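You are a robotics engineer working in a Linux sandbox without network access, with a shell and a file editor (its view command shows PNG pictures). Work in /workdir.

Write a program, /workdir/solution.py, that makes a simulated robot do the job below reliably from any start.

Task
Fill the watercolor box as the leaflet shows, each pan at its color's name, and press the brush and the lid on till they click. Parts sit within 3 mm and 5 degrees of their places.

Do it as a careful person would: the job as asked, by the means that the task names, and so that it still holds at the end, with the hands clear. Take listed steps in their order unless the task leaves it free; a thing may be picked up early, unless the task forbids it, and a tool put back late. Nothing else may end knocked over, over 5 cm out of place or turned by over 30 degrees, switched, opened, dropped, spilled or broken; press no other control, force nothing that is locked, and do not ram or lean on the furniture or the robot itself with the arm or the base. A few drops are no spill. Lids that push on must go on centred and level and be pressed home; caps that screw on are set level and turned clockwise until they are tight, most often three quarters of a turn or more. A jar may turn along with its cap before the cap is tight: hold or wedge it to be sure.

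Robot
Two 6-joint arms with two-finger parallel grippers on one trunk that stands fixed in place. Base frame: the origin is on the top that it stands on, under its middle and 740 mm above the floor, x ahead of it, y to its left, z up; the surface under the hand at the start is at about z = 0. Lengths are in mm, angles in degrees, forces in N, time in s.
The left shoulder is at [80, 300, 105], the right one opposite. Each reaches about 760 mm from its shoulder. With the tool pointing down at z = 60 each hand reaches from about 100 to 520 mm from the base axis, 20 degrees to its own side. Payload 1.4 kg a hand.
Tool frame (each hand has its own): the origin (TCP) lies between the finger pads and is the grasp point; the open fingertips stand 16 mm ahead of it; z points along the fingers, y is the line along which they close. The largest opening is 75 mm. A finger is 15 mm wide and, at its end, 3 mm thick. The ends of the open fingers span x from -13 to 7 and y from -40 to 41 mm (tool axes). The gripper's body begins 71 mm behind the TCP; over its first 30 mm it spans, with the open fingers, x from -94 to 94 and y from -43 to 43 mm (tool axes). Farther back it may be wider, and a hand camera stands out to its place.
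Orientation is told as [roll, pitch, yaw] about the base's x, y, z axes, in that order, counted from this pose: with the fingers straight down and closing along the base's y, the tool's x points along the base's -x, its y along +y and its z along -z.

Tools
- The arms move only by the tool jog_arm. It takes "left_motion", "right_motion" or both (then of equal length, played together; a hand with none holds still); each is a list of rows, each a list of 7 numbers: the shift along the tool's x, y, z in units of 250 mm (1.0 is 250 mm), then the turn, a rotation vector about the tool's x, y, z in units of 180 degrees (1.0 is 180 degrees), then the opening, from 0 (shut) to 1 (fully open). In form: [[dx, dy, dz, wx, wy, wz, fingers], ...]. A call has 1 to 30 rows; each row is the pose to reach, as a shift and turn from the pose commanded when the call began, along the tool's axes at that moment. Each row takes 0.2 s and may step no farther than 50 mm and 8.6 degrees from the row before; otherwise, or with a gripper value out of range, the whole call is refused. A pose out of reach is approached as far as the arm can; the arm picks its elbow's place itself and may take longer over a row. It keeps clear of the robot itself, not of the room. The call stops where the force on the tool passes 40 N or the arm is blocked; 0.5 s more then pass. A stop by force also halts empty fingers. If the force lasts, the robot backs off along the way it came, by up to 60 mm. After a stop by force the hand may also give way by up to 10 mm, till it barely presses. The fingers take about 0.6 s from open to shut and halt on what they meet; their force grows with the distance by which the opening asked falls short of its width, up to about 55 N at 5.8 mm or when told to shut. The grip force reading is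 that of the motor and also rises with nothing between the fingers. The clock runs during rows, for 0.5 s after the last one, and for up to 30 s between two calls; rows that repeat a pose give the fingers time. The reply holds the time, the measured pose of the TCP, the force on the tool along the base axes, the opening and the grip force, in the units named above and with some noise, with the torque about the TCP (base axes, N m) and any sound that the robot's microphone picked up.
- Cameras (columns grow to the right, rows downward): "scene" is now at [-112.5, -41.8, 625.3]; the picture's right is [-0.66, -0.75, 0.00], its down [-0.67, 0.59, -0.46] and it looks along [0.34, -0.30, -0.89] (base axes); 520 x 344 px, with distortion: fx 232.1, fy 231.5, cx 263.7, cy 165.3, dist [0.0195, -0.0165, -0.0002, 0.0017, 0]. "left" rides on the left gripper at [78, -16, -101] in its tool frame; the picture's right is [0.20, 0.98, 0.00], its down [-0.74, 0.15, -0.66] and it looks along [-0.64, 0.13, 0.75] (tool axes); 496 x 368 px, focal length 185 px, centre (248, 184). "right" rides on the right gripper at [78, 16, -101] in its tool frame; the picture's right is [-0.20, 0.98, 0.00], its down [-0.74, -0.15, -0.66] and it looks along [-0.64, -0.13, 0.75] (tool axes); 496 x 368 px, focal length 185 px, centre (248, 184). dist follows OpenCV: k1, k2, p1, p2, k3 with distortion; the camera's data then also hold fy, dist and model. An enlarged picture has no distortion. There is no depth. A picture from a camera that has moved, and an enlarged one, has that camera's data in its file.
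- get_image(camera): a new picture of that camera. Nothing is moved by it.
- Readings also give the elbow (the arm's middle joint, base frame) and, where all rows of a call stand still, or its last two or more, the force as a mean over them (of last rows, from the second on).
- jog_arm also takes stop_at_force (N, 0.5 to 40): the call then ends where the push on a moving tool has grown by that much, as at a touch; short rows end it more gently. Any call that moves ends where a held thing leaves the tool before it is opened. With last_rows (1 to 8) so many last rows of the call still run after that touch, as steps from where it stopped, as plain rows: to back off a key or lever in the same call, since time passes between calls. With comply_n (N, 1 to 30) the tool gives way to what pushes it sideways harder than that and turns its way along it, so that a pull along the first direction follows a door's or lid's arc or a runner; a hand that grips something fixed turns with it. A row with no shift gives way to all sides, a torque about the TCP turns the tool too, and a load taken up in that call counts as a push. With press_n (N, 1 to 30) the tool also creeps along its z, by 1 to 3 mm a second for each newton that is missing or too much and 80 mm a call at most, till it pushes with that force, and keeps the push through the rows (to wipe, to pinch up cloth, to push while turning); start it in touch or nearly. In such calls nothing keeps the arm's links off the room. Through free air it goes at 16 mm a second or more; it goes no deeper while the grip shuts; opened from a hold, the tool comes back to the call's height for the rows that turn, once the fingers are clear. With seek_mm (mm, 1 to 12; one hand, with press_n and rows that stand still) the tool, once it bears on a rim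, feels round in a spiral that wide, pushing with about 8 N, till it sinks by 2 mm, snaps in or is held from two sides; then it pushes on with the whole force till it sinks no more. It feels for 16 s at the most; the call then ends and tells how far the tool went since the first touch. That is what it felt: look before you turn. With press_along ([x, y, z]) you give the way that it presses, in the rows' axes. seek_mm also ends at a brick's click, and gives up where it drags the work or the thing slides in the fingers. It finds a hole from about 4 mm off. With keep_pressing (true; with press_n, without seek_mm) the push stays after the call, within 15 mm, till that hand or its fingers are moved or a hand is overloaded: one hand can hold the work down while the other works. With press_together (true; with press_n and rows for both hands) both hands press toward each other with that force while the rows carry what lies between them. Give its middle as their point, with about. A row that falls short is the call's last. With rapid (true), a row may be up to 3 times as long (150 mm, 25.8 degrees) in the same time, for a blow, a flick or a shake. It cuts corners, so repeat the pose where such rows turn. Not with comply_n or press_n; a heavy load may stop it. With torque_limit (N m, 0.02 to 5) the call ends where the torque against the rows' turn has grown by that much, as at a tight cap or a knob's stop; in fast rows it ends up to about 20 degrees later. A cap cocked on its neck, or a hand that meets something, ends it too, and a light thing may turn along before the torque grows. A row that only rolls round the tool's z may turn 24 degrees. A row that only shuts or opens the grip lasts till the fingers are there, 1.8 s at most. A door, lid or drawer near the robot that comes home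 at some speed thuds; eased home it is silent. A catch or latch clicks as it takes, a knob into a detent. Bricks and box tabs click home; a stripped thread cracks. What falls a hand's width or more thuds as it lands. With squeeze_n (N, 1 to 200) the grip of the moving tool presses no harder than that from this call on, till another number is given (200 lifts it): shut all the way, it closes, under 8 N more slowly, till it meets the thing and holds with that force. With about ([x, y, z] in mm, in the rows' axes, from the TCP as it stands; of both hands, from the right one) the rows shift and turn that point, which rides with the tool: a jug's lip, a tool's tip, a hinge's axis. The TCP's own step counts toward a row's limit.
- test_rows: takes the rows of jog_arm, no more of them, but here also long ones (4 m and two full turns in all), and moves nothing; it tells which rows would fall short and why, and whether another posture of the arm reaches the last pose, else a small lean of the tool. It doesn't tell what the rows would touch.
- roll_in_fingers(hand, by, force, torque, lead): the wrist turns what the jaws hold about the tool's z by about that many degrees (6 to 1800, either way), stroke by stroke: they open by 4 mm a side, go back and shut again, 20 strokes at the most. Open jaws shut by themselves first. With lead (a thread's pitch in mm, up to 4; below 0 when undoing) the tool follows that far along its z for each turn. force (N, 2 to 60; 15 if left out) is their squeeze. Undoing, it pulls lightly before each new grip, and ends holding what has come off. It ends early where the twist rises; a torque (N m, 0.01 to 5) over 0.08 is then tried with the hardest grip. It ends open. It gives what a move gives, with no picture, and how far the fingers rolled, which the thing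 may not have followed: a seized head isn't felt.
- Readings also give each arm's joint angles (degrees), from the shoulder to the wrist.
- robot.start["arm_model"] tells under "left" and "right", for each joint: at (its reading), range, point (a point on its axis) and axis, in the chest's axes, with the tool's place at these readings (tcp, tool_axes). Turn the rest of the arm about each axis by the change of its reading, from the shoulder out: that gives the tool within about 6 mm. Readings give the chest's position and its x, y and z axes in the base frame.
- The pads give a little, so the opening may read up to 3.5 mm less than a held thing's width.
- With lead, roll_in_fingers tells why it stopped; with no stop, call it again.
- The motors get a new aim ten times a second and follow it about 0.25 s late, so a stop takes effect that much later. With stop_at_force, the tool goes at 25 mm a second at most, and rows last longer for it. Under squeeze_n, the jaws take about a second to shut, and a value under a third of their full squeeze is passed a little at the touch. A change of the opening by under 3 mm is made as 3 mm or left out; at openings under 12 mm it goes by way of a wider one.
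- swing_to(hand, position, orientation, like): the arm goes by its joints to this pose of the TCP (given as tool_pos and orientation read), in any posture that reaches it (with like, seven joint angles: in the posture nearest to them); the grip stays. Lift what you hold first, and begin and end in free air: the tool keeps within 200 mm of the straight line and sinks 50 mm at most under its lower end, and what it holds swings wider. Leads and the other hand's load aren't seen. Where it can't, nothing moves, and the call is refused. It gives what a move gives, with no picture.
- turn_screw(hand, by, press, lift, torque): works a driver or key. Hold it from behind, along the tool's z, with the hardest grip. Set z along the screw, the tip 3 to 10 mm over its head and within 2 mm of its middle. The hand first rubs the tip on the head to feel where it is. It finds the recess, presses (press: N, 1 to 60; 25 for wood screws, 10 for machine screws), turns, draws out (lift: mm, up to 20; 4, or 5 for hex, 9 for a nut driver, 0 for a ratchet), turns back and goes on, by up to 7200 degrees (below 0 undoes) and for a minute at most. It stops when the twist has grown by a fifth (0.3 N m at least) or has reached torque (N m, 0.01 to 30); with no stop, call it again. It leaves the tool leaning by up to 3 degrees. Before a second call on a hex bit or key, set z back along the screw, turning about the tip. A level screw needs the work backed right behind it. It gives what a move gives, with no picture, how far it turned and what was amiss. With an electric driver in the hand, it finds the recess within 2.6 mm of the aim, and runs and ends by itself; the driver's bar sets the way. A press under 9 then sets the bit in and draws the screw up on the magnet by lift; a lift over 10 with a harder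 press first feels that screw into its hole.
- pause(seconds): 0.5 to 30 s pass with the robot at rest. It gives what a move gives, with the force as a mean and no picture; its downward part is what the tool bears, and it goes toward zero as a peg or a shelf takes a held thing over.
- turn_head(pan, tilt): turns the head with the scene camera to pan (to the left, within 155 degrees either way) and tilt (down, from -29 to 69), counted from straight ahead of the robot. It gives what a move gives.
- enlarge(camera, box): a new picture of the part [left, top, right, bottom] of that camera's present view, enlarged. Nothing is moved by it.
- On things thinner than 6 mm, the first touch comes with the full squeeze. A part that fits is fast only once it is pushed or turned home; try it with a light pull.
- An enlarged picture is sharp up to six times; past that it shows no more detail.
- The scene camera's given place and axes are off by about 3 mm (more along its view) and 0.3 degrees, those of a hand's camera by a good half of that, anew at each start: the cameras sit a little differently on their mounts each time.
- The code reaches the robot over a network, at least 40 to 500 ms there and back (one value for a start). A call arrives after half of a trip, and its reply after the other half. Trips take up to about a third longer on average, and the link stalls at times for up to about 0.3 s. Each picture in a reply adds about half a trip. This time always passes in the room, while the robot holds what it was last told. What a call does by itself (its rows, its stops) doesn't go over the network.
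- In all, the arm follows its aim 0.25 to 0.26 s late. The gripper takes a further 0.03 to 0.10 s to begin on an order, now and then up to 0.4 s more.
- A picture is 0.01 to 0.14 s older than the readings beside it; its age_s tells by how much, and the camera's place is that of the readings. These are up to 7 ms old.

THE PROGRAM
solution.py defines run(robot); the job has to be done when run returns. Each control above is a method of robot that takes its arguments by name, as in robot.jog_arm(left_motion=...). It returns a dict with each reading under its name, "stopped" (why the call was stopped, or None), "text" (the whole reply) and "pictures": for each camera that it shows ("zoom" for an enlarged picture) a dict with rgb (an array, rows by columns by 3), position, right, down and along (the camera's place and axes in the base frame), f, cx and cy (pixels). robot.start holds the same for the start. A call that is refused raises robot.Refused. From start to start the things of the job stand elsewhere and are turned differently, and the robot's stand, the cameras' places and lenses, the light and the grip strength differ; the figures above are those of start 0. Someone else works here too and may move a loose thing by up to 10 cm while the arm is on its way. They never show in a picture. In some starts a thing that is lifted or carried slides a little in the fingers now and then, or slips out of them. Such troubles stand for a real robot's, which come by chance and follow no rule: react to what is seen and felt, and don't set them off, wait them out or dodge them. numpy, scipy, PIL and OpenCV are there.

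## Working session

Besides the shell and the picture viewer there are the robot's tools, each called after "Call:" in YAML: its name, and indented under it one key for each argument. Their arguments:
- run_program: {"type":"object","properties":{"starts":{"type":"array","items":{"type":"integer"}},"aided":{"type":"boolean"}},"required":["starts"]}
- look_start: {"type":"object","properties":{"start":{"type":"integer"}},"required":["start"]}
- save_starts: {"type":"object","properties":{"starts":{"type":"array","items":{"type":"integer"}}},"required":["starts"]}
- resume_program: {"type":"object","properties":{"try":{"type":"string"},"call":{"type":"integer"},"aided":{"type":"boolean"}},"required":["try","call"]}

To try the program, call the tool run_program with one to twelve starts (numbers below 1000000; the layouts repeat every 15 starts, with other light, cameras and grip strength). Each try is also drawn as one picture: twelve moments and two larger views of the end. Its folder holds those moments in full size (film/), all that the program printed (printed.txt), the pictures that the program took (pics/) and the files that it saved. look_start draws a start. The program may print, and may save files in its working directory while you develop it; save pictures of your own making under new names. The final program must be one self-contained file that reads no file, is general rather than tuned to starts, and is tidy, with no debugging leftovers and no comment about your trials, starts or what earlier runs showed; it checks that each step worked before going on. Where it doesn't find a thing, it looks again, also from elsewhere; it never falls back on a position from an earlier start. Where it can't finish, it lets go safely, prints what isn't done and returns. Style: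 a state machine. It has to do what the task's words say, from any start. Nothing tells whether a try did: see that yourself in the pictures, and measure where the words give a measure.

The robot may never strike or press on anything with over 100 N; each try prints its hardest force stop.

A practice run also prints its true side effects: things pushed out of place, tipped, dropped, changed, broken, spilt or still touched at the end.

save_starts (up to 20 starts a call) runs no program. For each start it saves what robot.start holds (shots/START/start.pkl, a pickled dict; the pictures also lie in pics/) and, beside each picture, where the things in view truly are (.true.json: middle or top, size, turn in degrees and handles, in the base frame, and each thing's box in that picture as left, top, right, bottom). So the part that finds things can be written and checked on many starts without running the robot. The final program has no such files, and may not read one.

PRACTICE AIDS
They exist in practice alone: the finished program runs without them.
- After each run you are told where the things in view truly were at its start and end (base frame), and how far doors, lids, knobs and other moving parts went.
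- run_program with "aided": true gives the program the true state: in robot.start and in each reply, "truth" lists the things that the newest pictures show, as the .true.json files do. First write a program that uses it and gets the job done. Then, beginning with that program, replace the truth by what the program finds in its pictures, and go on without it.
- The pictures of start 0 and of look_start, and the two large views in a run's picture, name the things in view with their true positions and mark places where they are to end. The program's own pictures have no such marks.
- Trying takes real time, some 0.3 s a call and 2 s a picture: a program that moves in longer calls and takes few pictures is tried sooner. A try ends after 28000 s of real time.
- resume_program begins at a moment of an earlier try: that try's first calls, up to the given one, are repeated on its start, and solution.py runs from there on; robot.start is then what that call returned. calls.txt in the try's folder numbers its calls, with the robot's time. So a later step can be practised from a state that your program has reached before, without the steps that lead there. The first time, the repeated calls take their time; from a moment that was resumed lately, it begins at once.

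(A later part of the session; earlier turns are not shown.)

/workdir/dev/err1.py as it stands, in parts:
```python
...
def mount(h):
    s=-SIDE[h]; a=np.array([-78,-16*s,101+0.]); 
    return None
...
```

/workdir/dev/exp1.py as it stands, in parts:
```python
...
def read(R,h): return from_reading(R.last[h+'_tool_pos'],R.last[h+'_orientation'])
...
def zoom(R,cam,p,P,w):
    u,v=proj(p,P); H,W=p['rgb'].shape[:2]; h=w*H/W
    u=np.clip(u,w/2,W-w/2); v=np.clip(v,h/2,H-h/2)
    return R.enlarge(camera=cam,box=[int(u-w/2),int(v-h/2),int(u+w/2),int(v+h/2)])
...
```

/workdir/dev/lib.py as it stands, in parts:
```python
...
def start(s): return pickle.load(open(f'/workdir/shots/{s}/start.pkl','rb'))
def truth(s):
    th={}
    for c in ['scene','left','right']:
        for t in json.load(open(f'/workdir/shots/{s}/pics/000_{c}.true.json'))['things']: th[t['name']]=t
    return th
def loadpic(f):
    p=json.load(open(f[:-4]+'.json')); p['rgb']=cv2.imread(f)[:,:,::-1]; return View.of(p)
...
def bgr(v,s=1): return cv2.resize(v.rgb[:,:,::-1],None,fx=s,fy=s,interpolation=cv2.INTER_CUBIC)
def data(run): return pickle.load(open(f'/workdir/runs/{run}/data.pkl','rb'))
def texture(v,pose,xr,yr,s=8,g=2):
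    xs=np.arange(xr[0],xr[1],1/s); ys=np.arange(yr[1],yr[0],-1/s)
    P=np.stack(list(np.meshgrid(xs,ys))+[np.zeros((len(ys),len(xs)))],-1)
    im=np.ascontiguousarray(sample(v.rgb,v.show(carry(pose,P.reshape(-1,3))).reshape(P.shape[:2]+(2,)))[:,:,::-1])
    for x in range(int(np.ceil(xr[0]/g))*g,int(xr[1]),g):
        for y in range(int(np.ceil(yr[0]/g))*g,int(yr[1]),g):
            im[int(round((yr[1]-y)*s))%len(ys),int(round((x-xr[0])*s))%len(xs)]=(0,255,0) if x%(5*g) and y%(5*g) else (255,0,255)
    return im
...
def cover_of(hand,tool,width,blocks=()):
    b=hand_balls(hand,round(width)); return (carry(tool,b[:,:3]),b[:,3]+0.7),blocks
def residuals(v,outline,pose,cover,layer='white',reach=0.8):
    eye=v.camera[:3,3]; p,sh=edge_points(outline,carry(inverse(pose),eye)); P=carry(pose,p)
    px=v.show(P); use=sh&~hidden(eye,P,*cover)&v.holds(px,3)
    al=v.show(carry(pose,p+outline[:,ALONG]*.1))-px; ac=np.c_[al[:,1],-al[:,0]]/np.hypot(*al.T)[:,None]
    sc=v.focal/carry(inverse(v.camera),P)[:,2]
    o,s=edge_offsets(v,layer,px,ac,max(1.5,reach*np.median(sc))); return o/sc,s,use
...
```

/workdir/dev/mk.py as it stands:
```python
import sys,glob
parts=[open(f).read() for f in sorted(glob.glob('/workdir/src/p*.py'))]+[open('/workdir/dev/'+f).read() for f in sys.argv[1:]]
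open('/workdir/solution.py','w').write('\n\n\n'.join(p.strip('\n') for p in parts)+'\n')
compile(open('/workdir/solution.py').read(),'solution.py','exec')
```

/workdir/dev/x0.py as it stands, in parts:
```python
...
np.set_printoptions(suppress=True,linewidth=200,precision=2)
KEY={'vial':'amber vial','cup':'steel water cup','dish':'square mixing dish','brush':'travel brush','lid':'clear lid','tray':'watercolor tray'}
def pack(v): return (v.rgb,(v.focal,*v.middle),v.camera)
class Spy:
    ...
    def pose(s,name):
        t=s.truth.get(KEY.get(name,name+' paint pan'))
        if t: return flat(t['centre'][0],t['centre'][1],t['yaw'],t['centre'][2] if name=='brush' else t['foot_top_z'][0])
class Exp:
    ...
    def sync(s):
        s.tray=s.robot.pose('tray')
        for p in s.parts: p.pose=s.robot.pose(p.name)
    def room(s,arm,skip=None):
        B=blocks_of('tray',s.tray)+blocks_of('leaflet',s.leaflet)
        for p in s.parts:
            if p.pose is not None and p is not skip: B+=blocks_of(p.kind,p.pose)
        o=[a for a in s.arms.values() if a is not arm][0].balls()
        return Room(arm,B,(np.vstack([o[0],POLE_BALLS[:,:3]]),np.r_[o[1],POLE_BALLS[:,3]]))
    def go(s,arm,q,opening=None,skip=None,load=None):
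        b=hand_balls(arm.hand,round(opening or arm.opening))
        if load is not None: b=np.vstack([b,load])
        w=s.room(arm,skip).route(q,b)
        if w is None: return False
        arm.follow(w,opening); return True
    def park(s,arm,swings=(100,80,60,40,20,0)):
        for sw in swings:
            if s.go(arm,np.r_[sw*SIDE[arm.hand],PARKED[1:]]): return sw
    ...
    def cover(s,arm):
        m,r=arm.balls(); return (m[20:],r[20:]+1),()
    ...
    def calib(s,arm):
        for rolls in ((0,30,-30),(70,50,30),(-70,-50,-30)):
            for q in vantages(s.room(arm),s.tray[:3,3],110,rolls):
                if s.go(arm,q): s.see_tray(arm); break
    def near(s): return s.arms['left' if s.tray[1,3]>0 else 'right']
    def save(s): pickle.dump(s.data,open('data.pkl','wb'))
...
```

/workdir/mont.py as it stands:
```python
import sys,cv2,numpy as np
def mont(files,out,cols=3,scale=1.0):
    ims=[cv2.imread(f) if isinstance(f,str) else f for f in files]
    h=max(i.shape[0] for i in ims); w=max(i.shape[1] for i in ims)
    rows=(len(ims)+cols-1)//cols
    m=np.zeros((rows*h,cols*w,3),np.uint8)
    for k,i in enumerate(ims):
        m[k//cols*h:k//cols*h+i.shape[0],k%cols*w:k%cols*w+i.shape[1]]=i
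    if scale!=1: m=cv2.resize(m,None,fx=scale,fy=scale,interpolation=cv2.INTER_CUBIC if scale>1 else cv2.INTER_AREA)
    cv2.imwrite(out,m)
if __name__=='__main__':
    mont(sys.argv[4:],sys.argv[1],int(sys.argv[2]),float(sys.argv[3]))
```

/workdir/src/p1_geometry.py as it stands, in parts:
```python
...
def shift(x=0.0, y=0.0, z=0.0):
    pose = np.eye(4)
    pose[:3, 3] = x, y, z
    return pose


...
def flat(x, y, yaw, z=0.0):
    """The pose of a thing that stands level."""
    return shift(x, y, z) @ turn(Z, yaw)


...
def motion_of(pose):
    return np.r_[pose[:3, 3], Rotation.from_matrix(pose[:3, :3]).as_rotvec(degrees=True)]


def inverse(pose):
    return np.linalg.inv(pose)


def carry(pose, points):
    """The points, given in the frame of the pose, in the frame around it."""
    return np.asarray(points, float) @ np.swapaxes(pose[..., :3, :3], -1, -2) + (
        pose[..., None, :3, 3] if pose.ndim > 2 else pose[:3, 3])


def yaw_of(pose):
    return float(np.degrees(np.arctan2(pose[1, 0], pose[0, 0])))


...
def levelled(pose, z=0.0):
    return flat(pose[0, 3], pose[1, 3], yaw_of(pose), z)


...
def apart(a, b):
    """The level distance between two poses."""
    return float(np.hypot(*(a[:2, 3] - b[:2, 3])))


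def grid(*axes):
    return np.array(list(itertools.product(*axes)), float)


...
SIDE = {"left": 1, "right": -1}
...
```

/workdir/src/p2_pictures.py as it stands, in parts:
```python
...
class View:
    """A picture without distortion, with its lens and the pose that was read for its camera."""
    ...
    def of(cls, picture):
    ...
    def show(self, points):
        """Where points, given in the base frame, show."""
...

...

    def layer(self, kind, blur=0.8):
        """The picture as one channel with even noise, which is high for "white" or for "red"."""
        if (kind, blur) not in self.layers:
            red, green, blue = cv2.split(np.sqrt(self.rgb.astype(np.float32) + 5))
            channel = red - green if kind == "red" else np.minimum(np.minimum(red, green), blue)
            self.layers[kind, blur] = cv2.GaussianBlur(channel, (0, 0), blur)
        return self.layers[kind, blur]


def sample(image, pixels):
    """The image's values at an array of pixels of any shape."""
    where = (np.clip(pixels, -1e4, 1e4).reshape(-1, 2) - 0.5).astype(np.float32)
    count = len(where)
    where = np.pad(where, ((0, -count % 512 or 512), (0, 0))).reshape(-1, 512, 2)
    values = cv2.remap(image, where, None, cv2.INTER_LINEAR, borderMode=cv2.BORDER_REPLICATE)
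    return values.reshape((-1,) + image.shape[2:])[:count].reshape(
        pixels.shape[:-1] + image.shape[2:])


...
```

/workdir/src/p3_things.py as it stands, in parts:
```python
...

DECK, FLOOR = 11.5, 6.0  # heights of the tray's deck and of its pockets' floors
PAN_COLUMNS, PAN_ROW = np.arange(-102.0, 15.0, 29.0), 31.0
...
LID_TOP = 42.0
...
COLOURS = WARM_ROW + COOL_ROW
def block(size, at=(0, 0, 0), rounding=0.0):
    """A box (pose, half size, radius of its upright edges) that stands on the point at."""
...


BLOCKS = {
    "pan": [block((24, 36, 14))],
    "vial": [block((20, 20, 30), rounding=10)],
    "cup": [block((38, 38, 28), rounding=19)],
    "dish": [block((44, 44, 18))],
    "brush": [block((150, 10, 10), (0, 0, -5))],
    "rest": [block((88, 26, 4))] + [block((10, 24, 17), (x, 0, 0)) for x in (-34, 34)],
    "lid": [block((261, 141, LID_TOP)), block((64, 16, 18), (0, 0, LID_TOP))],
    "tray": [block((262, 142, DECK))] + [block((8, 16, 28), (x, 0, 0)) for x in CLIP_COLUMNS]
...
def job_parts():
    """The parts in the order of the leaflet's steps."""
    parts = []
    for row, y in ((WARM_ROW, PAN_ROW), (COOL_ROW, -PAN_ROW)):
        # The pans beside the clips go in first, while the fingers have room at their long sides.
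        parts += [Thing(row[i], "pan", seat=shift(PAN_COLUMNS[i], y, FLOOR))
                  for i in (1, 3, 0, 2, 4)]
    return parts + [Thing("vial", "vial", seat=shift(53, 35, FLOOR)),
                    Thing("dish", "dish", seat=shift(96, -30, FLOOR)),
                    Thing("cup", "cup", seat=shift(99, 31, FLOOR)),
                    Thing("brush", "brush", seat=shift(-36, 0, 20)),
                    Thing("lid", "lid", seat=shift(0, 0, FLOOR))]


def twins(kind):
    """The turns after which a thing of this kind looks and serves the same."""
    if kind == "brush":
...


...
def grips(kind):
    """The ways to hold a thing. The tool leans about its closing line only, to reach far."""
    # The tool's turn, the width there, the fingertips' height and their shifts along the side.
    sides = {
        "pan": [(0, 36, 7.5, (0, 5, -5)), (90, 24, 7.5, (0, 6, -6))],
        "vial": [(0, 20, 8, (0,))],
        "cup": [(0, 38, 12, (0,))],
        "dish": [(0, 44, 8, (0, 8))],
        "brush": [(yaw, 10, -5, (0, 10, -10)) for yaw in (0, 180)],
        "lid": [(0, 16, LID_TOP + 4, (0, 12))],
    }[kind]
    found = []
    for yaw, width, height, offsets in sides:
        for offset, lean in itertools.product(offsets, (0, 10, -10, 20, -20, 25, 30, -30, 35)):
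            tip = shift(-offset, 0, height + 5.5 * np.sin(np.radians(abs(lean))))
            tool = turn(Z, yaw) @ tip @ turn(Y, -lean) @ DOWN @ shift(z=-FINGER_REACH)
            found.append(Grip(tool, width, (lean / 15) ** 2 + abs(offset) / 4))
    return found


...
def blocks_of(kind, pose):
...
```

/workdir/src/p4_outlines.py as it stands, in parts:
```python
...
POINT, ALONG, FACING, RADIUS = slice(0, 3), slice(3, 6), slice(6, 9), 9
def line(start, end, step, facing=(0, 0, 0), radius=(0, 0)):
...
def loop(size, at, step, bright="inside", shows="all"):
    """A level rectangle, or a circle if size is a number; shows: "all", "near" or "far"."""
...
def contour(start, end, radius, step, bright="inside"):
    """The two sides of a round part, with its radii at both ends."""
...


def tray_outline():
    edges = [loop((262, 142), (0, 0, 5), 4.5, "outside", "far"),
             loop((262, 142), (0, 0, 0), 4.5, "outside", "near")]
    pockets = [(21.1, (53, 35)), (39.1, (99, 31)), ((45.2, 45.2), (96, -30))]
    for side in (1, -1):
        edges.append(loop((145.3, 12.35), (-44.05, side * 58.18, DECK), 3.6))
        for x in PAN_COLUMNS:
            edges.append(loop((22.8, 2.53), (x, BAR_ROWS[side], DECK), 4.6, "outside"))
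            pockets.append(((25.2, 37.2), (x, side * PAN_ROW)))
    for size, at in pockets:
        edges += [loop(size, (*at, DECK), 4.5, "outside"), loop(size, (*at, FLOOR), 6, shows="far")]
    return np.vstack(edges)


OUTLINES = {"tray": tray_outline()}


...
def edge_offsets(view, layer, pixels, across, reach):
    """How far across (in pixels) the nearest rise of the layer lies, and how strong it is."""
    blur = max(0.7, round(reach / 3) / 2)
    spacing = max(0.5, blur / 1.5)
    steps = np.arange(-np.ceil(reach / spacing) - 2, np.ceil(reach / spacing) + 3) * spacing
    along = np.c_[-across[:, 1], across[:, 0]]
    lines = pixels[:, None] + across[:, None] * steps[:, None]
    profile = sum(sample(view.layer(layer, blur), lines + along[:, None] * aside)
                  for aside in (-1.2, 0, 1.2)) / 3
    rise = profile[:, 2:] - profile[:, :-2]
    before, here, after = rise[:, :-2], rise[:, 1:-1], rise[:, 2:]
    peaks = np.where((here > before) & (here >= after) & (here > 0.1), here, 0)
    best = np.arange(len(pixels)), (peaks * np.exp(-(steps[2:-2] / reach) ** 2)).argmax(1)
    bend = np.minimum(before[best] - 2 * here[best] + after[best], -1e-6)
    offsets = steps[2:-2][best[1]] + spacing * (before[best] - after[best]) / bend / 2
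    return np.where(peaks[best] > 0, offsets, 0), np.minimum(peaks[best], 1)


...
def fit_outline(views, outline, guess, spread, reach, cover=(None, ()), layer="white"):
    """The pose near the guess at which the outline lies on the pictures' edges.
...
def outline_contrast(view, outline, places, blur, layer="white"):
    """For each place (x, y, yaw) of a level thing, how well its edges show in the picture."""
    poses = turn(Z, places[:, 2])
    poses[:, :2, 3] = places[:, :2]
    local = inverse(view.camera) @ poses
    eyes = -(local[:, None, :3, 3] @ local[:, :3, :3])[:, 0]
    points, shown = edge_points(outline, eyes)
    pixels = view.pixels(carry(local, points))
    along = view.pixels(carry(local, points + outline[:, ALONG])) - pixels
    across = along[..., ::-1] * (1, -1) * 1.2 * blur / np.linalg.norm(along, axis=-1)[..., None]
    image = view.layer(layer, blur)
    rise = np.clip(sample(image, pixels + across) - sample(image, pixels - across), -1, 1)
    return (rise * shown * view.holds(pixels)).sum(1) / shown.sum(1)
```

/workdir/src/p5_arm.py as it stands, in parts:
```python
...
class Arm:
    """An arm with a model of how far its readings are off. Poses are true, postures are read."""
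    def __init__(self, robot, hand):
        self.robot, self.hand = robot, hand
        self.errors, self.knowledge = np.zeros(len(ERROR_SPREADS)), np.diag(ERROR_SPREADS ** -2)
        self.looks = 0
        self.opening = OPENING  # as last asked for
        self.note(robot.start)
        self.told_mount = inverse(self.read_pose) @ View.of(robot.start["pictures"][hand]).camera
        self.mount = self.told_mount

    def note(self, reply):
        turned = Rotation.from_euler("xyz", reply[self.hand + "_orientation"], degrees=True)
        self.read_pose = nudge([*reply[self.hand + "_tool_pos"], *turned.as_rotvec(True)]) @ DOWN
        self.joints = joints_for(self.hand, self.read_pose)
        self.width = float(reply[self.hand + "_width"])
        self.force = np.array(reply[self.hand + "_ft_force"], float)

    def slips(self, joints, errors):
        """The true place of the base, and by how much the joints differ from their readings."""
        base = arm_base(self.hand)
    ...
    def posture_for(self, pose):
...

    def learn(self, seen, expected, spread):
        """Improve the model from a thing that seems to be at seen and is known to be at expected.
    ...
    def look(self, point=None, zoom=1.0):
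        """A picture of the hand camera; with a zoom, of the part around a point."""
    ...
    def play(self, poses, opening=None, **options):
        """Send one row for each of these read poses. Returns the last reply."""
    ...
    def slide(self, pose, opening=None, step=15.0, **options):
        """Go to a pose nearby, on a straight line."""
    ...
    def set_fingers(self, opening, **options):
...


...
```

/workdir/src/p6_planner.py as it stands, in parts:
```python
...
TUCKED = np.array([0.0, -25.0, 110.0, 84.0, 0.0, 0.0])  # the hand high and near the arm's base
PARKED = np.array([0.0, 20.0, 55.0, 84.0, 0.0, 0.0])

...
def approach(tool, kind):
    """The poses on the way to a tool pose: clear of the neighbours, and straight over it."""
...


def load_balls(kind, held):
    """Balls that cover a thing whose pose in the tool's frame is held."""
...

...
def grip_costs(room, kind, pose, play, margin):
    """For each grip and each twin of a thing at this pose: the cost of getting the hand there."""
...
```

View /workdir/pics/a.png

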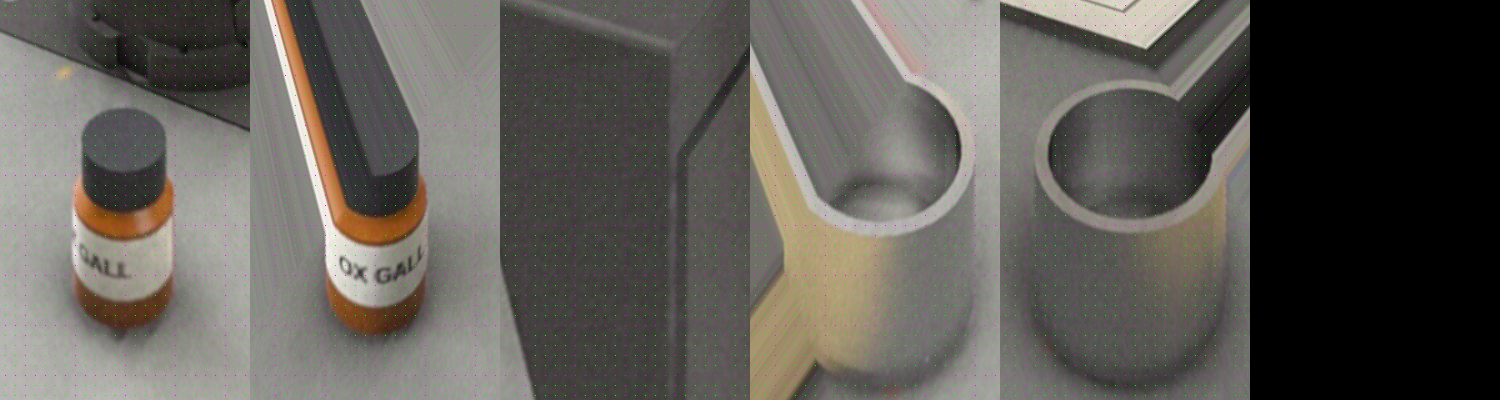

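```bash
cd /workdir/dev; python3 - <<'EOF'
s=open('../src/p3_things.py').read()
s=s.replace("DECK, FLOOR = 11.5, 6.0","DECK, FLOOR = 13.8, 8.2")
open('../src/p3_things.py','w').write(s)
s=open('../src/p4_outlines.py').read()
s=s.replace('(0, 0, 5), 4.5','(0, 0, 7.3), 4.5').replace('(262, 142), (0, 0, 0), 4.5','(262, 142), (0, 0, 2.3), 4.5')
open('../src/p4_outlines.py','w').write(s)
EOF
cat > t.py <<'EOF'
from lib import *
S=start(5); h='right'
class R: start=S
arm=Arm(R,h); ims=[]
import os
fs=sorted(glob.glob('../runs/006_start5/pics/*zoom.png'))[:2]
for f,w in zip(fs,(75,36)):
    v=loadpic(f); v.camera=arm.mount; im=bgr(v,2)
    for s in (1,-1):
        I=[(-38,0,-30),(-17.5,0,0),(-5.5,0,16),(5.5,0,16),(7,0,10),(7,0,-30)]; O=[(-5.5,3,16),(5.5,3,16),(7,4,10),(7,5.5,0),(7,9.5,-17)]
        for P,c in ((I,(0,255,0)),(O,(0,0,255))):
            P=np.array(P,float); P[:,1]=s*(w/2+P[:,1]); cv2.polylines(im,[((v.show(P)*2-.5)*16).astype(np.int32)],False,c,1,cv2.LINE_AA,4)
    g=np.clip(255*(bgr(v,2)/255.)**0.5*1.2,0,255).astype(np.uint8)
    ims+=[im[100:600],g[100:600]]
mont(ims,'../pics/a.png',2,0.9)
EOF
python3 t.py
```

```text
(no output)
```

View /workdir/pics/a.png

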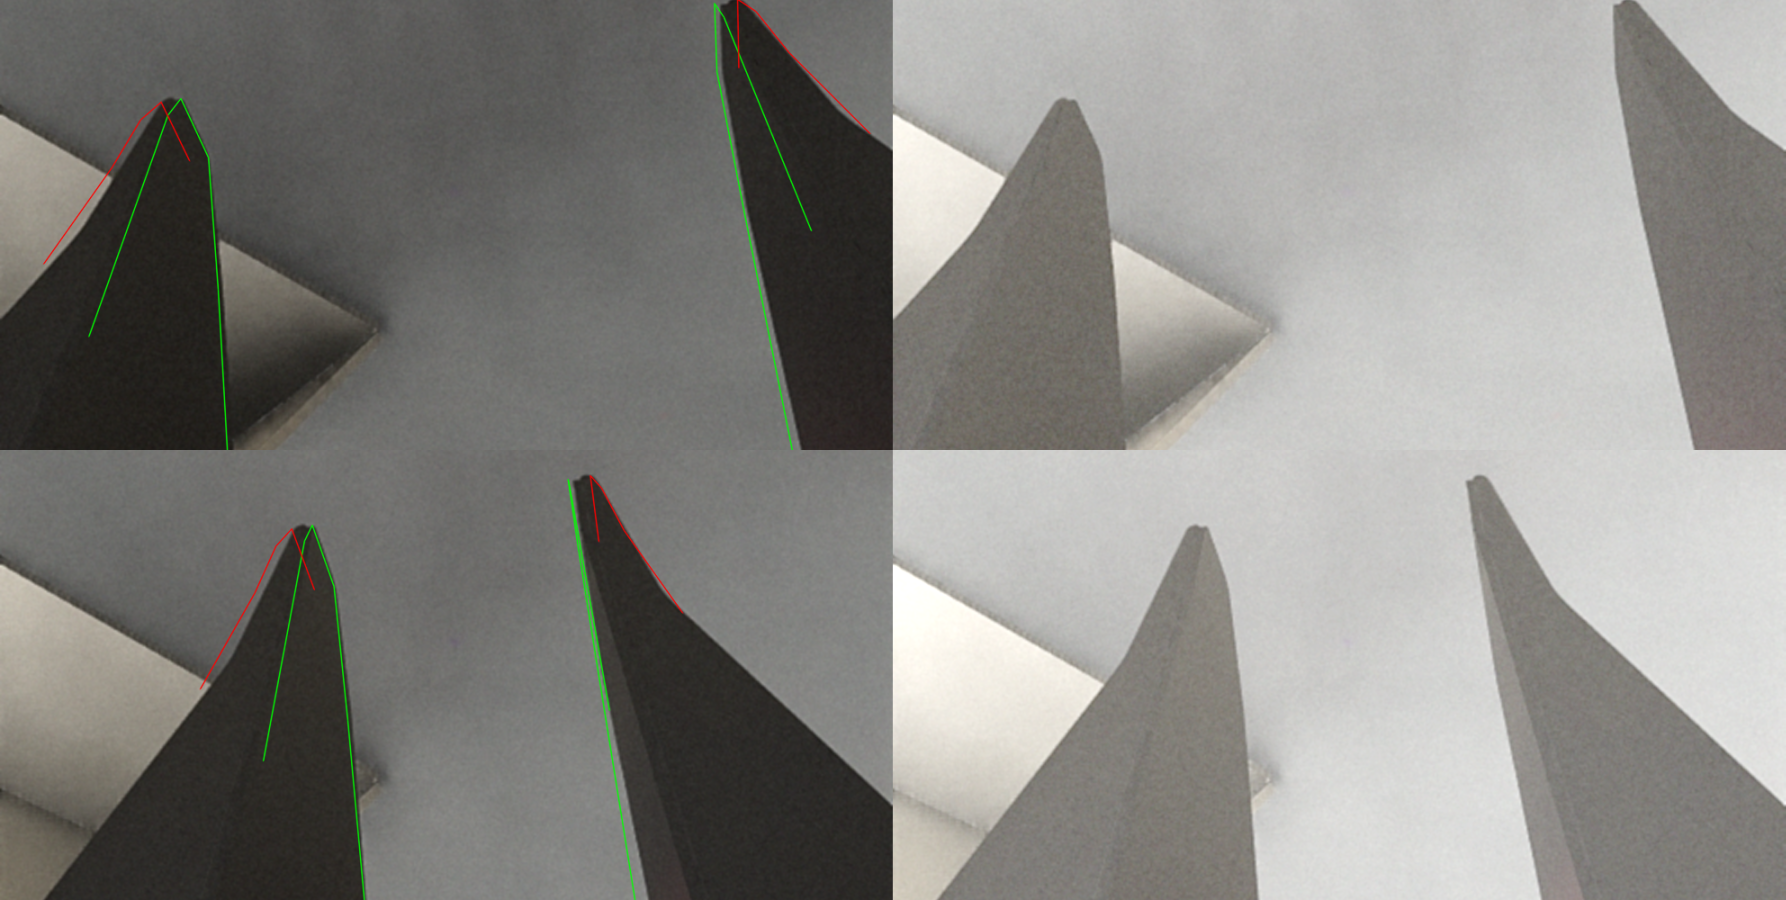

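```bash
cd /workdir/dev; cat > t.py <<'EOF'
from lib import *
def fingers(w,p):
    x0,t0,x1,t1,xb,xc=p; E=[]
    for s in (1,-1):
        P=np.array([(xc,0,0),(xb,0,16),(x0,0,16),(x0,t0,16),(x1,t1,-1)],float); P[:,1]=s*(w/2+P[:,1])
        if s<0: P=P[::-1]
        for a,b,n in zip(P,P[1:],(10,8,3,12)[::s]): E.append(line(a,b,np.linalg.norm(b-a)/n))
    return np.vstack(E)
V=[]
for s in range(15):
    S=start(s)
    class R: start=S
    for h in SIDE:
        arm=Arm(R,h); v=View.of(S['pictures'][h]); v.camera=arm.mount; V.append((v,arm.width,s,h))
p=np.array([5.5,3,7,5,-5.5,-17.5])
for it in range(4):
    F=[fit_outline([v],fingers(w,p),np.eye(4),(2,2,2,.01,.01,.01),3) for v,w,_,_ in V]
    T=np.array([f.pose[:3,3] for f in F]); sh=np.array([f.share for f in F]); ok=sh>0.7; print(ok.sum(),T[ok].mean(0),T[ok].std(0),np.median(sh))
    M=[]
    for (v,w,_,_),f in zip(V,F):
        if f.share<0.7: continue
        O=fingers(w,p); o,s,u=residuals(v,O,f.pose,(None,()),reach=1); u&=s>.15
        P=carry(f.pose,O[:,POINT]); px=v.show(P); al=v.show(P+O[:,ALONG]*.1)-px; ac=np.c_[al[:,1],-al[:,0]]/np.hypot(*al.T)[:,None]; sc=v.focal/carry(inverse(v.camera),P)[:,2]
        M.append((v,w,u,(px+ac*(o*sc)[:,None])[u],ac[u]))
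    def f(x):
        t=x[6:].reshape(-1,3)
        return np.concatenate([((v.show(fingers(w,x[:6])[u,POINT]+t[i])-m)*ac).sum(1) for i,(v,w,u,m,ac) in enumerate(M)]+[t.ravel()*0.05,(x[:6]-[5.5,3,7,5,-5.5,-17.5])*[3,.3,.3,.3,.3,.3]])
    if it<3: x=least_squares(f,np.r_[p,T[sh>=0.7].ravel()],loss='soft_l1',f_scale=.3,max_nfev=5).x; p=x[:6]; print(p)
print(np.c_[T,sh][:12]); print(np.linalg.eigh(np.cov(T[ok].T)))
for s in (0,10):
    S=start(s)
    class R: start=S
    arm=Arm(R,'right'); out=[]
    for d in data(f'007_start{s}'):
        if d[0] in COLOURS:
            v=View(*d[1][1]); v.camera=arm.mount; f=fit_outline([v],fingers(d[5],p),np.eye(4),(2,2,2,.01,.01,.01),3); out.append([*f.pose[:3,3],f.share,d[5]])
    print(np.array(out).round(1).tolist())
EOF
python3 t.py
```

```text
30 [-0.3  -0.02 -0.99] [1.59 1.3  1.45] 0.9696969696969697
[  5.52   2.65   5.88   5.46  -5.26 -19.2 ]
30 [ 0.17 -0.02 -1.22] [1.6  1.29 1.47] 0.9924242424242424
[  5.52   2.63   5.81   5.49  -5.24 -19.33]
30 [ 0.2  -0.02 -1.24] [1.6  1.29 1.47] 0.9924242424242424
[  5.52   2.63   5.8    5.49  -5.23 -19.33]
30 [ 0.2  -0.02 -1.24] [1.6  1.29 1.47] 0.9924242424242424
[[ 1.27  0.72 -1.48  0.97]
 [ 0.42  0.09  0.87  1.  ]
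 [ 2.72 -0.42 -2.83  0.92]
 [-2.82  0.26  1.85  0.95]
 [-1.85 -0.06 -4.45  1.  ]
 [ 0.86  1.13 -0.09  0.98]
 [-0.27  1.64 -1.68  1.  ]
 [-2.03 -0.59 -0.49  0.95]
 [-0.42  2.02 -1.82  1.  ]
 [-0.82 -0.12 -1.57  1.  ]
 [ 1.94 -0.84 -2.25  1.  ]
 [ 0.62  0.54 -1.35  1.  ]]
EighResult(eigenvalues=array([1.38, 1.76, 3.49]), eigenvectors=array([[ 0.36,  0.57, -0.74],
       [-0.63,  0.73,  0.26],
       [ 0.69,  0.37,  0.62]]))
[[0.8, 0.2, 1.1, 1.0, 40.0], [0.4, 0.0, 1.9, 1.0, 52.1], [0.5, 0.0, 1.9, 0.9, 52.1], [0.7, 0.1, 1.5, 1.0, 40.0], [0.4, 0.1, 1.8, 1.0, 52.1], [0.7, 0.1, 1.5, 1.0, 40.0], [0.7, 0.1, 1.4, 1.0, 40.0], [0.4, 0.0, 1.9, 1.0, 52.1], [0.7, 0.1, 1.5, 0.7, 40.0], [0.6, 0.1, 1.6, 1.0, 40.0]]
[[-0.2, -0.8, -0.9, 1.0, 40.1], [-0.0, -0.8, -1.1, 0.9, 52.0], [-0.2, -0.9, -0.8, 1.0, 40.1], [-0.1, -0.8, -1.0, 1.0, 52.0], [-0.2, -0.8, -0.8, 1.0, 40.1], [-0.1, -0.8, -1.0, 1.0, 52.0], [-0.1, -0.8, -0.9, 1.0, 52.0], [-0.1, -0.8, -1.0, 1.0, 52.0], [-0.2, -0.8, -0.8, 1.0, 40.1], [-0.1, -0.8, -0.9, 1.0, 52.0]]
```

```bash
cd /workdir/dev; python3 - <<'EOF'
s=open('../src/p2_pictures.py').read()
a=s.index('    def layer('); b=s.index('def sample(')
s=s[:a]+'''    def layer(self, kind, blur=0.8):
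        """The picture with even noise: all of its "colour", or one channel for "white" or "red"."""
        if (kind, blur) not in self.layers:
            roots = np.sqrt(self.rgb.astype(np.float32) + 5)
            red, green, blue = cv2.split(roots)
            image = {"colour": roots, "red": red - green,
                     "white": np.minimum(np.minimum(red, green), blue)}[kind]
            self.layers[kind, blur] = cv2.GaussianBlur(image, (0, 0), blur)
        return self.layers[kind, blur]


def rise(layer, difference):
    """How much an edge stands out; in colour it may rise or fall."""
    return np.sqrt((difference ** 2).mean(-1)) if layer == "colour" else difference


'''+s[b:]
open('../src/p2_pictures.py','w').write(s)
s=open('../src/p4_outlines.py').read()
s=s.replace('''    rise = profile[:, 2:] - profile[:, :-2]
    before, here, after = rise[:, :-2], rise[:, 1:-1], rise[:, 2:]''','''    rises = rise(layer, profile[:, 2:] - profile[:, :-2])
    before, here, after = rises[:, :-2], rises[:, 1:-1], rises[:, 2:]''')
s=s.replace('''    rise = np.clip(sample(image, pixels + across) - sample(image, pixels - across), -1, 1)
    return (rise * shown''','''    rises = rise(layer, sample(image, pixels + across) - sample(image, pixels - across))
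    return (np.clip(rises, -1, 1) * shown''')
s=s.replace('''OUTLINES = {"tray": tray_outline()}
''','''def finger_outline(width):
    """The fingertips in the tool's frame, as the hand's camera sees them."""
    edges = []
    for side in (1, -1):
        corners = np.array([(-19.1, 0, -0.7), (-5, 0, 15.3), (5.7, 0, 15.3), (5.7, 2.6, 15.3),
                            (6, 5.5, -1.7)])[::side]
        corners[:, 1] = side * (corners[:, 1] + width / 2)
        edges += [line(start, end, 1.3) for start, end in zip(corners, corners[1:])]
    return np.vstack(edges)


def pan_outline():
    return np.vstack([loop((23.8, 35.8), (0, 0, 14), 1.5, shows="far"),
                      loop((20.7, 32.7), (0, 0, 13.9), 1.5, "outside"),
                      loop((23.8, 35.8), (0, 0, 12.2), 1.5, shows="near"),
                      loop((24, 36), (0, 0, 6.1), 1.5, "outside", "near")])


OUTLINES = {"tray": tray_outline(), "pan": pan_outline()}
''')
open('../src/p4_outlines.py','w').write(s)
s=open('../src/p5_arm.py').read()
s=s.replace('''        self.mount = self.told_mount

''','''        self.mount = self.told_mount

    def find_fingertips(self, view):
        """Correct the camera's mount by where the fingertips show in one of its pictures."""
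        view.camera = self.mount
        fit = fit_outline([view], finger_outline(self.width), np.eye(4), [2] * 3 + [0.01] * 3, 4)
        if fit.share > 0.75:
            self.mount = inverse(fit.pose) @ self.mount
        return fit.share > 0.75

''')
open('../src/p5_arm.py','w').write(s)
EOF
cat >> lib.py <<'EOF'
def replay(s,run='007',quiet=False):
    S=start(s); D=data(f'{run}_start{s}')
    class R: start=S
    arm=Arm(R,'right'); th=truth(s); T=flat(*th['watercolor tray']['centre'][:2],th['watercolor tray']['yaw'])
    d=[d for d in D if d[0] in COLOURS][1]; arm.width=d[5]; arm.find_fingertips(View(*d[1][1]))
    def views(d,i):
        arm.joints=d[3]; vs=[View(*x) for x in i]
        for v in vs: v.camera=arm.pose@arm.mount
        return vs
    for d in D:
        if d[0]=='tray':
            v=views(d,[d[1]]); g=v[0].camera@inverse(d[1][2])@d[4]
            f=fit_outline(v,OUTLINES['tray'],g,(20,20,10,3,3,5),4,cover_of('right',arm.pose,75)); arm.learn(f.pose,T,(1,1,.6,.2,.2,.25))
        if d[0] in COLOURS and apart(d[6],d[7])<3:
            v=views(d,d[1])[1:]; O=OUTLINES['pan']
            pl=grid(np.arange(-6,6.1,1),np.arange(-6,6.1,1),(-2,0,2))+(*d[6][:2,3],yaw_of(d[6])); g=flat(*pl[outline_contrast(v[0],O[::2],pl,2).argmax()])
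            f=fit_outline(v,O,g,(5,5,3,1.5,1.5,3),1,cover_of('right',arm.pose,d[5]))
            if not quiet: print(d[0][:4],'%.2f'%f.share,motion_of(inverse(d[6])@f.pose),f.spread)
            arm.learn(f.pose,d[6],(1,1,1,2,2,.6))
    return {d[0]:(views(d,d[1]),cover_of('right',arm.pose,d[5]),d[6]) for d in D if d[0] not in('tray','survey')}
EOF
cat > t.py <<'EOF'
from lib import *
A={s:replay(s) for s in (0,10)}
ims=[]
for s,n,z in ((0,'vial',30),(10,'vial',30),(0,'cup',28),(10,'cup',28),(0,'dish',18),(10,'dish',18)):
    vs,c,P=A[s][n]; ims.append(texture(vs[1],P@shift(z=z),(-26,26),(-26,26),5,2))
vs,c,P=A[0]['brush']; a=texture(vs[0],P,(-82,82),(-16,16),9.5,2); b=texture(vs[1],P,(-82,82),(-16,16),9.5,2)
vs,c,P=A[0]['lid']; l=texture(vs[1],P@shift(z=60),(-82,82),(-16,16),9.5,2)
mont(ims,'../pics/a.png',6); cv2.imwrite('../pics/a.png',np.vstack([cv2.imread('../pics/a.png')[:,:a.shape[1]],a,b,l]))
EOF
python3 t.py
```

```text
oran 1.00 [ 0.52 -1.12 -0.46 -0.76 -0.39 -0.48] [0.18 0.28 0.43 0.42 0.71 0.21]
pink 1.00 [-0.46 -0.98  0.02 -0.01  0.15 -0.66] [0.23 0.18 0.36 0.75 0.43 0.34]
yell 1.00 [ 0.41 -1.14 -0.25  0.14 -0.34 -0.31] [0.24 0.17 0.36 0.74 0.43 0.33]
red 1.00 [-0.02 -1.01 -0.51 -0.31 -0.07 -0.09] [0.18 0.26 0.41 0.41 0.7  0.2 ]
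purp 1.00 [ 1.43  0.75  0.01  0.35 -0.38 -0.2 ] [0.22 0.17 0.35 0.72 0.42 0.32]
teal 1.00 [ 0.24  0.57 -0.11  0.37  0.17 -0.23] [0.18 0.27 0.41 0.41 0.7  0.2 ]
brow 1.00 [ 0.33  0.54 -0.09 -0.65 -0.08 -0.29] [0.18 0.27 0.42 0.43 0.7  0.2 ]
blue 1.00 [-1.25 -0.15  0.3   0.07 -0.24 -0.04] [0.23 0.17 0.35 0.7  0.4  0.32]
gree 1.00 [ 0.13 -0.15  0.32  0.53  0.24  0.42] [0.18 0.27 0.43 0.42 0.71 0.2 ]
blac 1.00 [0.08 0.72 0.12 0.4  0.03 0.29] [0.18 0.26 0.41 0.4  0.67 0.2 ]
pink 1.00 [-0.93  2.41  3.03  0.22 -0.35 -0.58] [0.24 0.19 0.38 0.76 0.49 0.34]
yell 1.00 [ 1.85  0.94 -0.12  0.15 -0.15 -0.76] [0.2  0.27 0.43 0.45 0.8  0.21]
red 1.00 [-2.24 -1.16  2.17 -0.04  0.09 -0.46] [0.23 0.19 0.36 0.79 0.46 0.35]
purp 1.00 [-0.5   0.67  1.03 -1.18 -0.48 -0.59] [0.2  0.29 0.44 0.48 0.76 0.21]
teal 1.00 [-0.15  0.27  1.64 -0.2   0.49 -0.25] [0.31 0.16 0.36 0.6  0.4  0.38]
brow 1.00 [ 0.14 -0.12 -0.    0.11 -0.3  -0.42] [0.24 0.19 0.38 0.75 0.46 0.33]
blue 1.00 [-0.7   0.28  0.84 -0.31  0.22  0.21] [0.24 0.18 0.37 0.75 0.46 0.35]
gree 1.00 [-0.53  0.17  0.77 -0.7  -0.38 -0.04] [0.2  0.28 0.43 0.47 0.76 0.21]
blac 1.00 [ 0.54 -0.75  0.21  0.1  -0.64  0.33] [0.23 0.18 0.37 0.74 0.45 0.34]
```

View /workdir/pics/a.png

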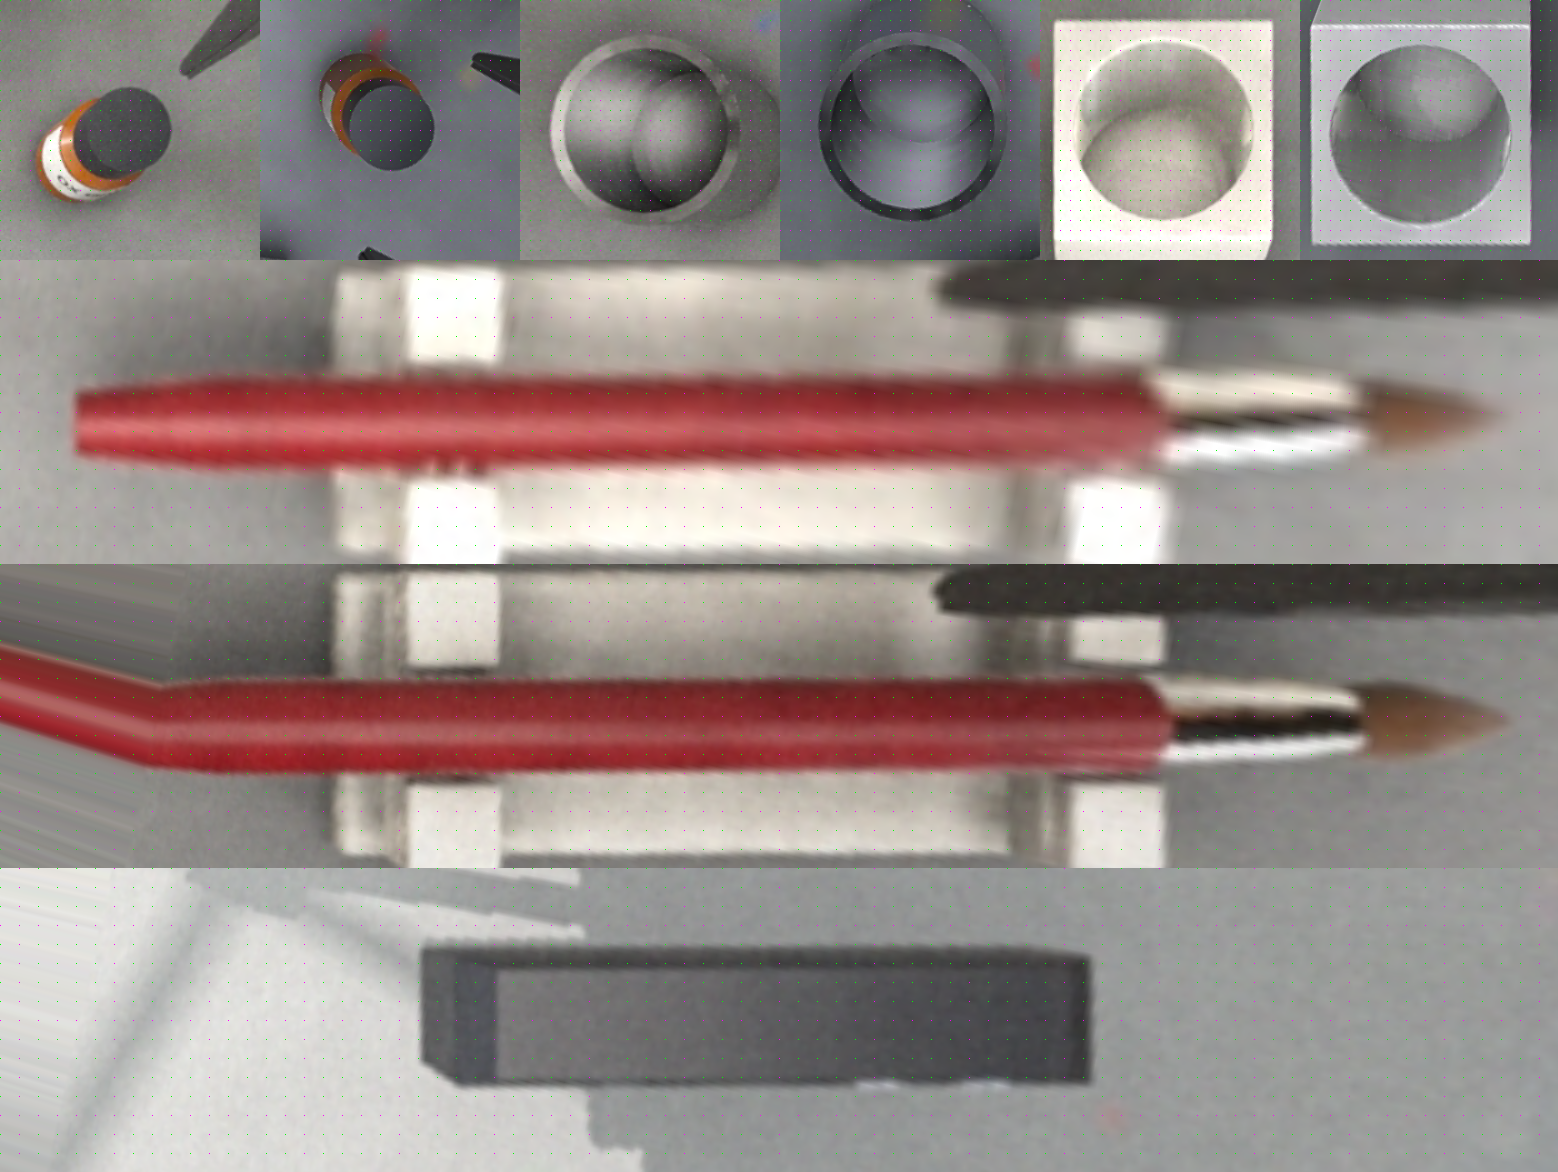

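```bash
cd /workdir; python3 - <<'EOF'
s=open('src/p4_outlines.py').read()
s=s.replace('''OUTLINES = {"tray": tray_outline(), "pan": pan_outline()}
''','''def brush_outline():
    """The red part of the handle; the bristles point along x."""
    return np.vstack([contour((-74, 0, 0), (-60, 0, 0), (3.5, 4.9), 2),
                      contour((-60, 0, 0), (39, 0, 0), (4.9, 4.8), 2),
                      line((-74.5, 2, 0), (-74.5, -2, 0), 0.7),
                      line((39.5, -2, 4), (39.5, 2, 4), 0.7)])


OUTLINES = {
    "tray": tray_outline(),
    "pan": pan_outline(),
    "vial": np.vstack([loop(17, (0, 0, 30), 1.3), loop(17, (0, 0, 23), 1.3, shows="near"),
                       loop(20, (0, 0, 0), 1.5, shows="near"),
                       contour((0, 0, 1), (0, 0, 20), (10, 10), 1.5)]),
    "cup": np.vstack([loop(38, (0, 0, 28), 2), loop(33, (0, 0, 28), 2),
                      loop(38, (0, 0, 0), 3, shows="near")]),
    "dish": np.vstack([loop((44, 44), (0, 0, 18), 2, shows="far"), loop(36, (0, 0, 18), 2.5),
                       loop((44, 44), (0, 0, 0), 4, shows="near")]),
    "brush": brush_outline(),
    "lid": np.vstack([loop((64, 12), (0, 0, 59), 2, "outside", "far"),
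                      loop((64, 12), (0, 0, LID_TOP), 2, "outside", "near")]),
}
LAYERS = {"tray": "white", "pan": "white", "vial": "colour", "cup": "colour", "dish": "colour",
          "brush": "red", "lid": "white"}
''')
open('src/p4_outlines.py','w').write(s)
s=open('src/p6_planner.py').read()
s=s.replace("PARKED = np.array([0.0, 20.0, 55.0, 84.0, 0.0, 0.0])","PARKED = np.array([0.0, -40.0, 90.0, 84.0, 0.0, 0.0])  # folded up over the base")
open('src/p6_planner.py','w').write(s)
s=open('src/p3_things.py').read()
s=s.replace('"lid": [(0, 16, LID_TOP + 4','"lid": [(0, 12, LID_TOP + 4').replace("block((64, 16, 18)","block((64, 12, 18)").replace("shift(-36, 0, 20)","shift(-36, 0, 22)")
s=s.replace('"pan": [(0, 36, 7.5, (0, 5, -5)), (90, 24, 7.5, (0, 6, -6))]','"pan": [(0, 36, 7.3, (0, 5, -5)), (90, 24, 7.3, (0, 6, -6))]')
open('src/p3_things.py','w').write(s)
EOF
cd dev; cat >> x0.py <<'EOF'
    def fingers(s):
        for a in s.arms.values():
            print('tips',a.find_fingertips(a.look(carry(a.pose,(0,0,8)),2.5)),motion_of(a.mount@inverse(a.told_mount))[:3])
    def plan(s,arm,p):
        r=s.room(arm,p); G=grips(p.kind); TW=twins(p.kind)
        a=grip_costs(r,p.kind,p.pose,12,1); b=grip_costs(r,p.kind,s.tray@p.seat,4,0.3)
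        c=a.min(1)+b.min(1)+[g.cost for g in G]; i=c.argmin()
        assert np.isfinite(c[i]); return G[i],TW[a[i].argmin()],TW[b[i].argmin()]
    def see(s,arm,p,spread=(5,5,3,1,1,3)):
        v=arm.look(carry(p.pose,BLOCKS[p.kind][-1][0][:3,3]),2 if p.kind in('lid','brush') else 3); O=OUTLINES[p.kind]; L=LAYERS[p.kind]
        pl=grid(np.arange(-8,8.1,1),np.arange(-8,8.1,1),(-2,0,2))+(*p.pose[:2,3],yaw_of(p.pose))
        O2=O[::2].copy(); O2[:,2]+=p.pose[2,3]; g=flat(*pl[outline_contrast(v,O2,pl,2,L).argmax()],p.pose[2,3])
        f=fit_outline([v],O,g,spread,1.5,s.cover(arm),L); s.data.append((p.name,[pack(v)],arm.hand,arm.joints,arm.pose,arm.width,p.pose,f.pose))
        print(p.name,'see %.2f'%f.share,motion_of(inverse(p.pose)@f.pose)); return f
    def pick(s,arm,p,g,tw,squeeze=40):
        assert s.go(arm,arm.posture_for(approach(p.pose@tw@g.tool,p.kind)[0]),g.width+14)
        p.pose=s.robot.pose(p.name); f=s.see(arm,p); z=p.pose[2,3]
        seen=arm.learn(f.pose,p.pose,(1,1,1,2,2,1)) if p.kind=='pan' else f.pose
        p.pose=levelled(seen,seen[2,3] if p.kind=='pan' else z); tool=p.pose@tw@g.tool
        arm.slide(approach(tool,p.kind)[1]); r=arm.slide(tool,stop_at_force=15)
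        e=motion_of(inverse(tool)@arm.pose); arm.set_fingers(0,squeeze_n=squeeze)
        arm.held=inverse(arm.pose)@p.pose@tw; print(' grasp',r['stopped'],e,'w',arm.width,s.robot.last[arm.hand+'_grip_force'],arm.force); s.see_held(arm,p)
        arm.slide(approach(tool,p.kind)[1]); arm.slide(approach(tool,p.kind)[0])
    def see_held(s,arm,p,spread=(2,2,1,1,1,2),v=None):
        g=arm.pose@arm.held; v=v or arm.look(carry(g,BLOCKS[p.kind][-1][0][:3,3]),2 if p.kind in('lid','brush') else 3.5); g=arm.pose@arm.held
        f=fit_outline([v],OUTLINES[p.kind],g,spread,3,s.cover(arm),LAYERS[p.kind]); s.data.append(('held',pack(v),p.name,arm.pose,arm.width,f.pose))
        print(' held %.2f'%f.share,motion_of(inverse(g)@f.pose),'tool',(inverse(arm.pose)@f.pose)[:3,3]); arm.held=inverse(arm.pose)@f.pose
    def fit_tray(s,arm,p,learn=False):
        v=arm.look(); c=s.cover(arm)[0],([] if p.kind=='lid' else blocks_of(p.kind,arm.pose@arm.held))+sum([blocks_of(o.kind,o.pose) for o in s.parts if o.done],[])
        f=fit_outline([v],OUTLINES['tray'],s.tray,(10,10,5,2,2,3),5,c); s.data.append(('tray',pack(v),arm.hand,arm.joints,f.pose,f.share))
        s.seen=arm.learn(f.pose,s.tray,(1,1,.6,.2,.2,.25)) if learn else f.pose; return f
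    def off(s,arm,p,tw,tag=''):
        f=s.fit_tray(arm,p); e=motion_of(inverse(s.seen@p.seat@tw)@arm.pose@arm.held); t=s.robot.pose(p.name); T=s.robot.pose('tray')
        print(' ',tag,'%.2f'%f.share,e,'F',arm.force,'true',motion_of(inverse(T@p.seat@tw)@t)[:3].round(1)); return e
    def bring(s,arm,p,tw,height=9):
        tool=s.tray@p.seat@tw@inverse(arm.held)
        assert s.go(arm,arm.posture_for(approach(tool,p.kind)[0]),skip=p,load=load_balls(p.kind,arm.held))
        s.fit_tray(arm,p,True); s.see_held(arm,p)
        tool=s.seen@p.seat@tw@inverse(arm.held); arm.slide(approach(tool,p.kind)[1]); arm.slide(shift(z=height)@tool)
        for i in range(4):
            e=s.off(arm,p,tw,'align')
            if abs(e[:2]).max()<0.25 and abs(e[5])<0.35: break
            arm.slide(shift(z=height)@s.seen@p.seat@tw@inverse(arm.held))
    def release(s,arm,p,g):
        arm.set_fingers(g.width+4); arm.slide(shift(z=18)@arm.pose); arm.slide(arm.pose@shift(z=-25)); p.done=True; p.pose=s.tray@p.seat
        arm.look(); print(' end',p.name,s.robot.truth[KEY.get(p.name,p.name+' paint pan')],s.robot.truth[KEY['tray']]['centre'])
def said(r): return [l for l in r['text'].split('\n') if not l.startswith(('left_','right_','chest','head','right joints','left joints','t:'))]
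EOF
cat > x1.py <<'EOF'
def run(robot):
    E=Exp(robot); t0=time.time()
    try:
        E.fingers(); arm=E.near(); other=[a for a in E.arms.values() if a is not arm][0]; E.park(other,(0,)); E.calib(arm); E.sync()
        for k,p in enumerate(E.parts[:4]):
            g,a,b=E.plan(arm,p); print(p.name,g.width,g.cost); E.pick(arm,p,g,a); E.bring(arm,p,b)
            down=(arm.pose[:3,:3].T@(0,0,-1)).tolist()
            if k in(1,2,3): arm.slide(shift(1.5,1,0)@arm.pose); E.off(arm,p,b,'offset')
            if k in(0,2,3):
                r=arm.slide(shift(z=-10)@arm.pose,stop_at_force=8); print(said(r)); E.off(arm,p,b,'down')
            if k==3:
                r=arm.play([arm.read_pose]*5,press_n=5,press_along=down); print(said(r)); E.off(arm,p,b,'press')
            if k in(1,2,3):
                t=E.robot.last['t']; r=arm.play([arm.read_pose]*3,press_n=8,seek_mm=3,press_along=down); print(said(r),r['t']-t); E.off(arm,p,b,'seek')
            E.see_held(arm,p); E.release(arm,p,g)
    finally:
        E.save(); print('real',round(time.time()-t0))
EOF
python3 mk.py x0.py x1.py
```

```text
(no output)
```

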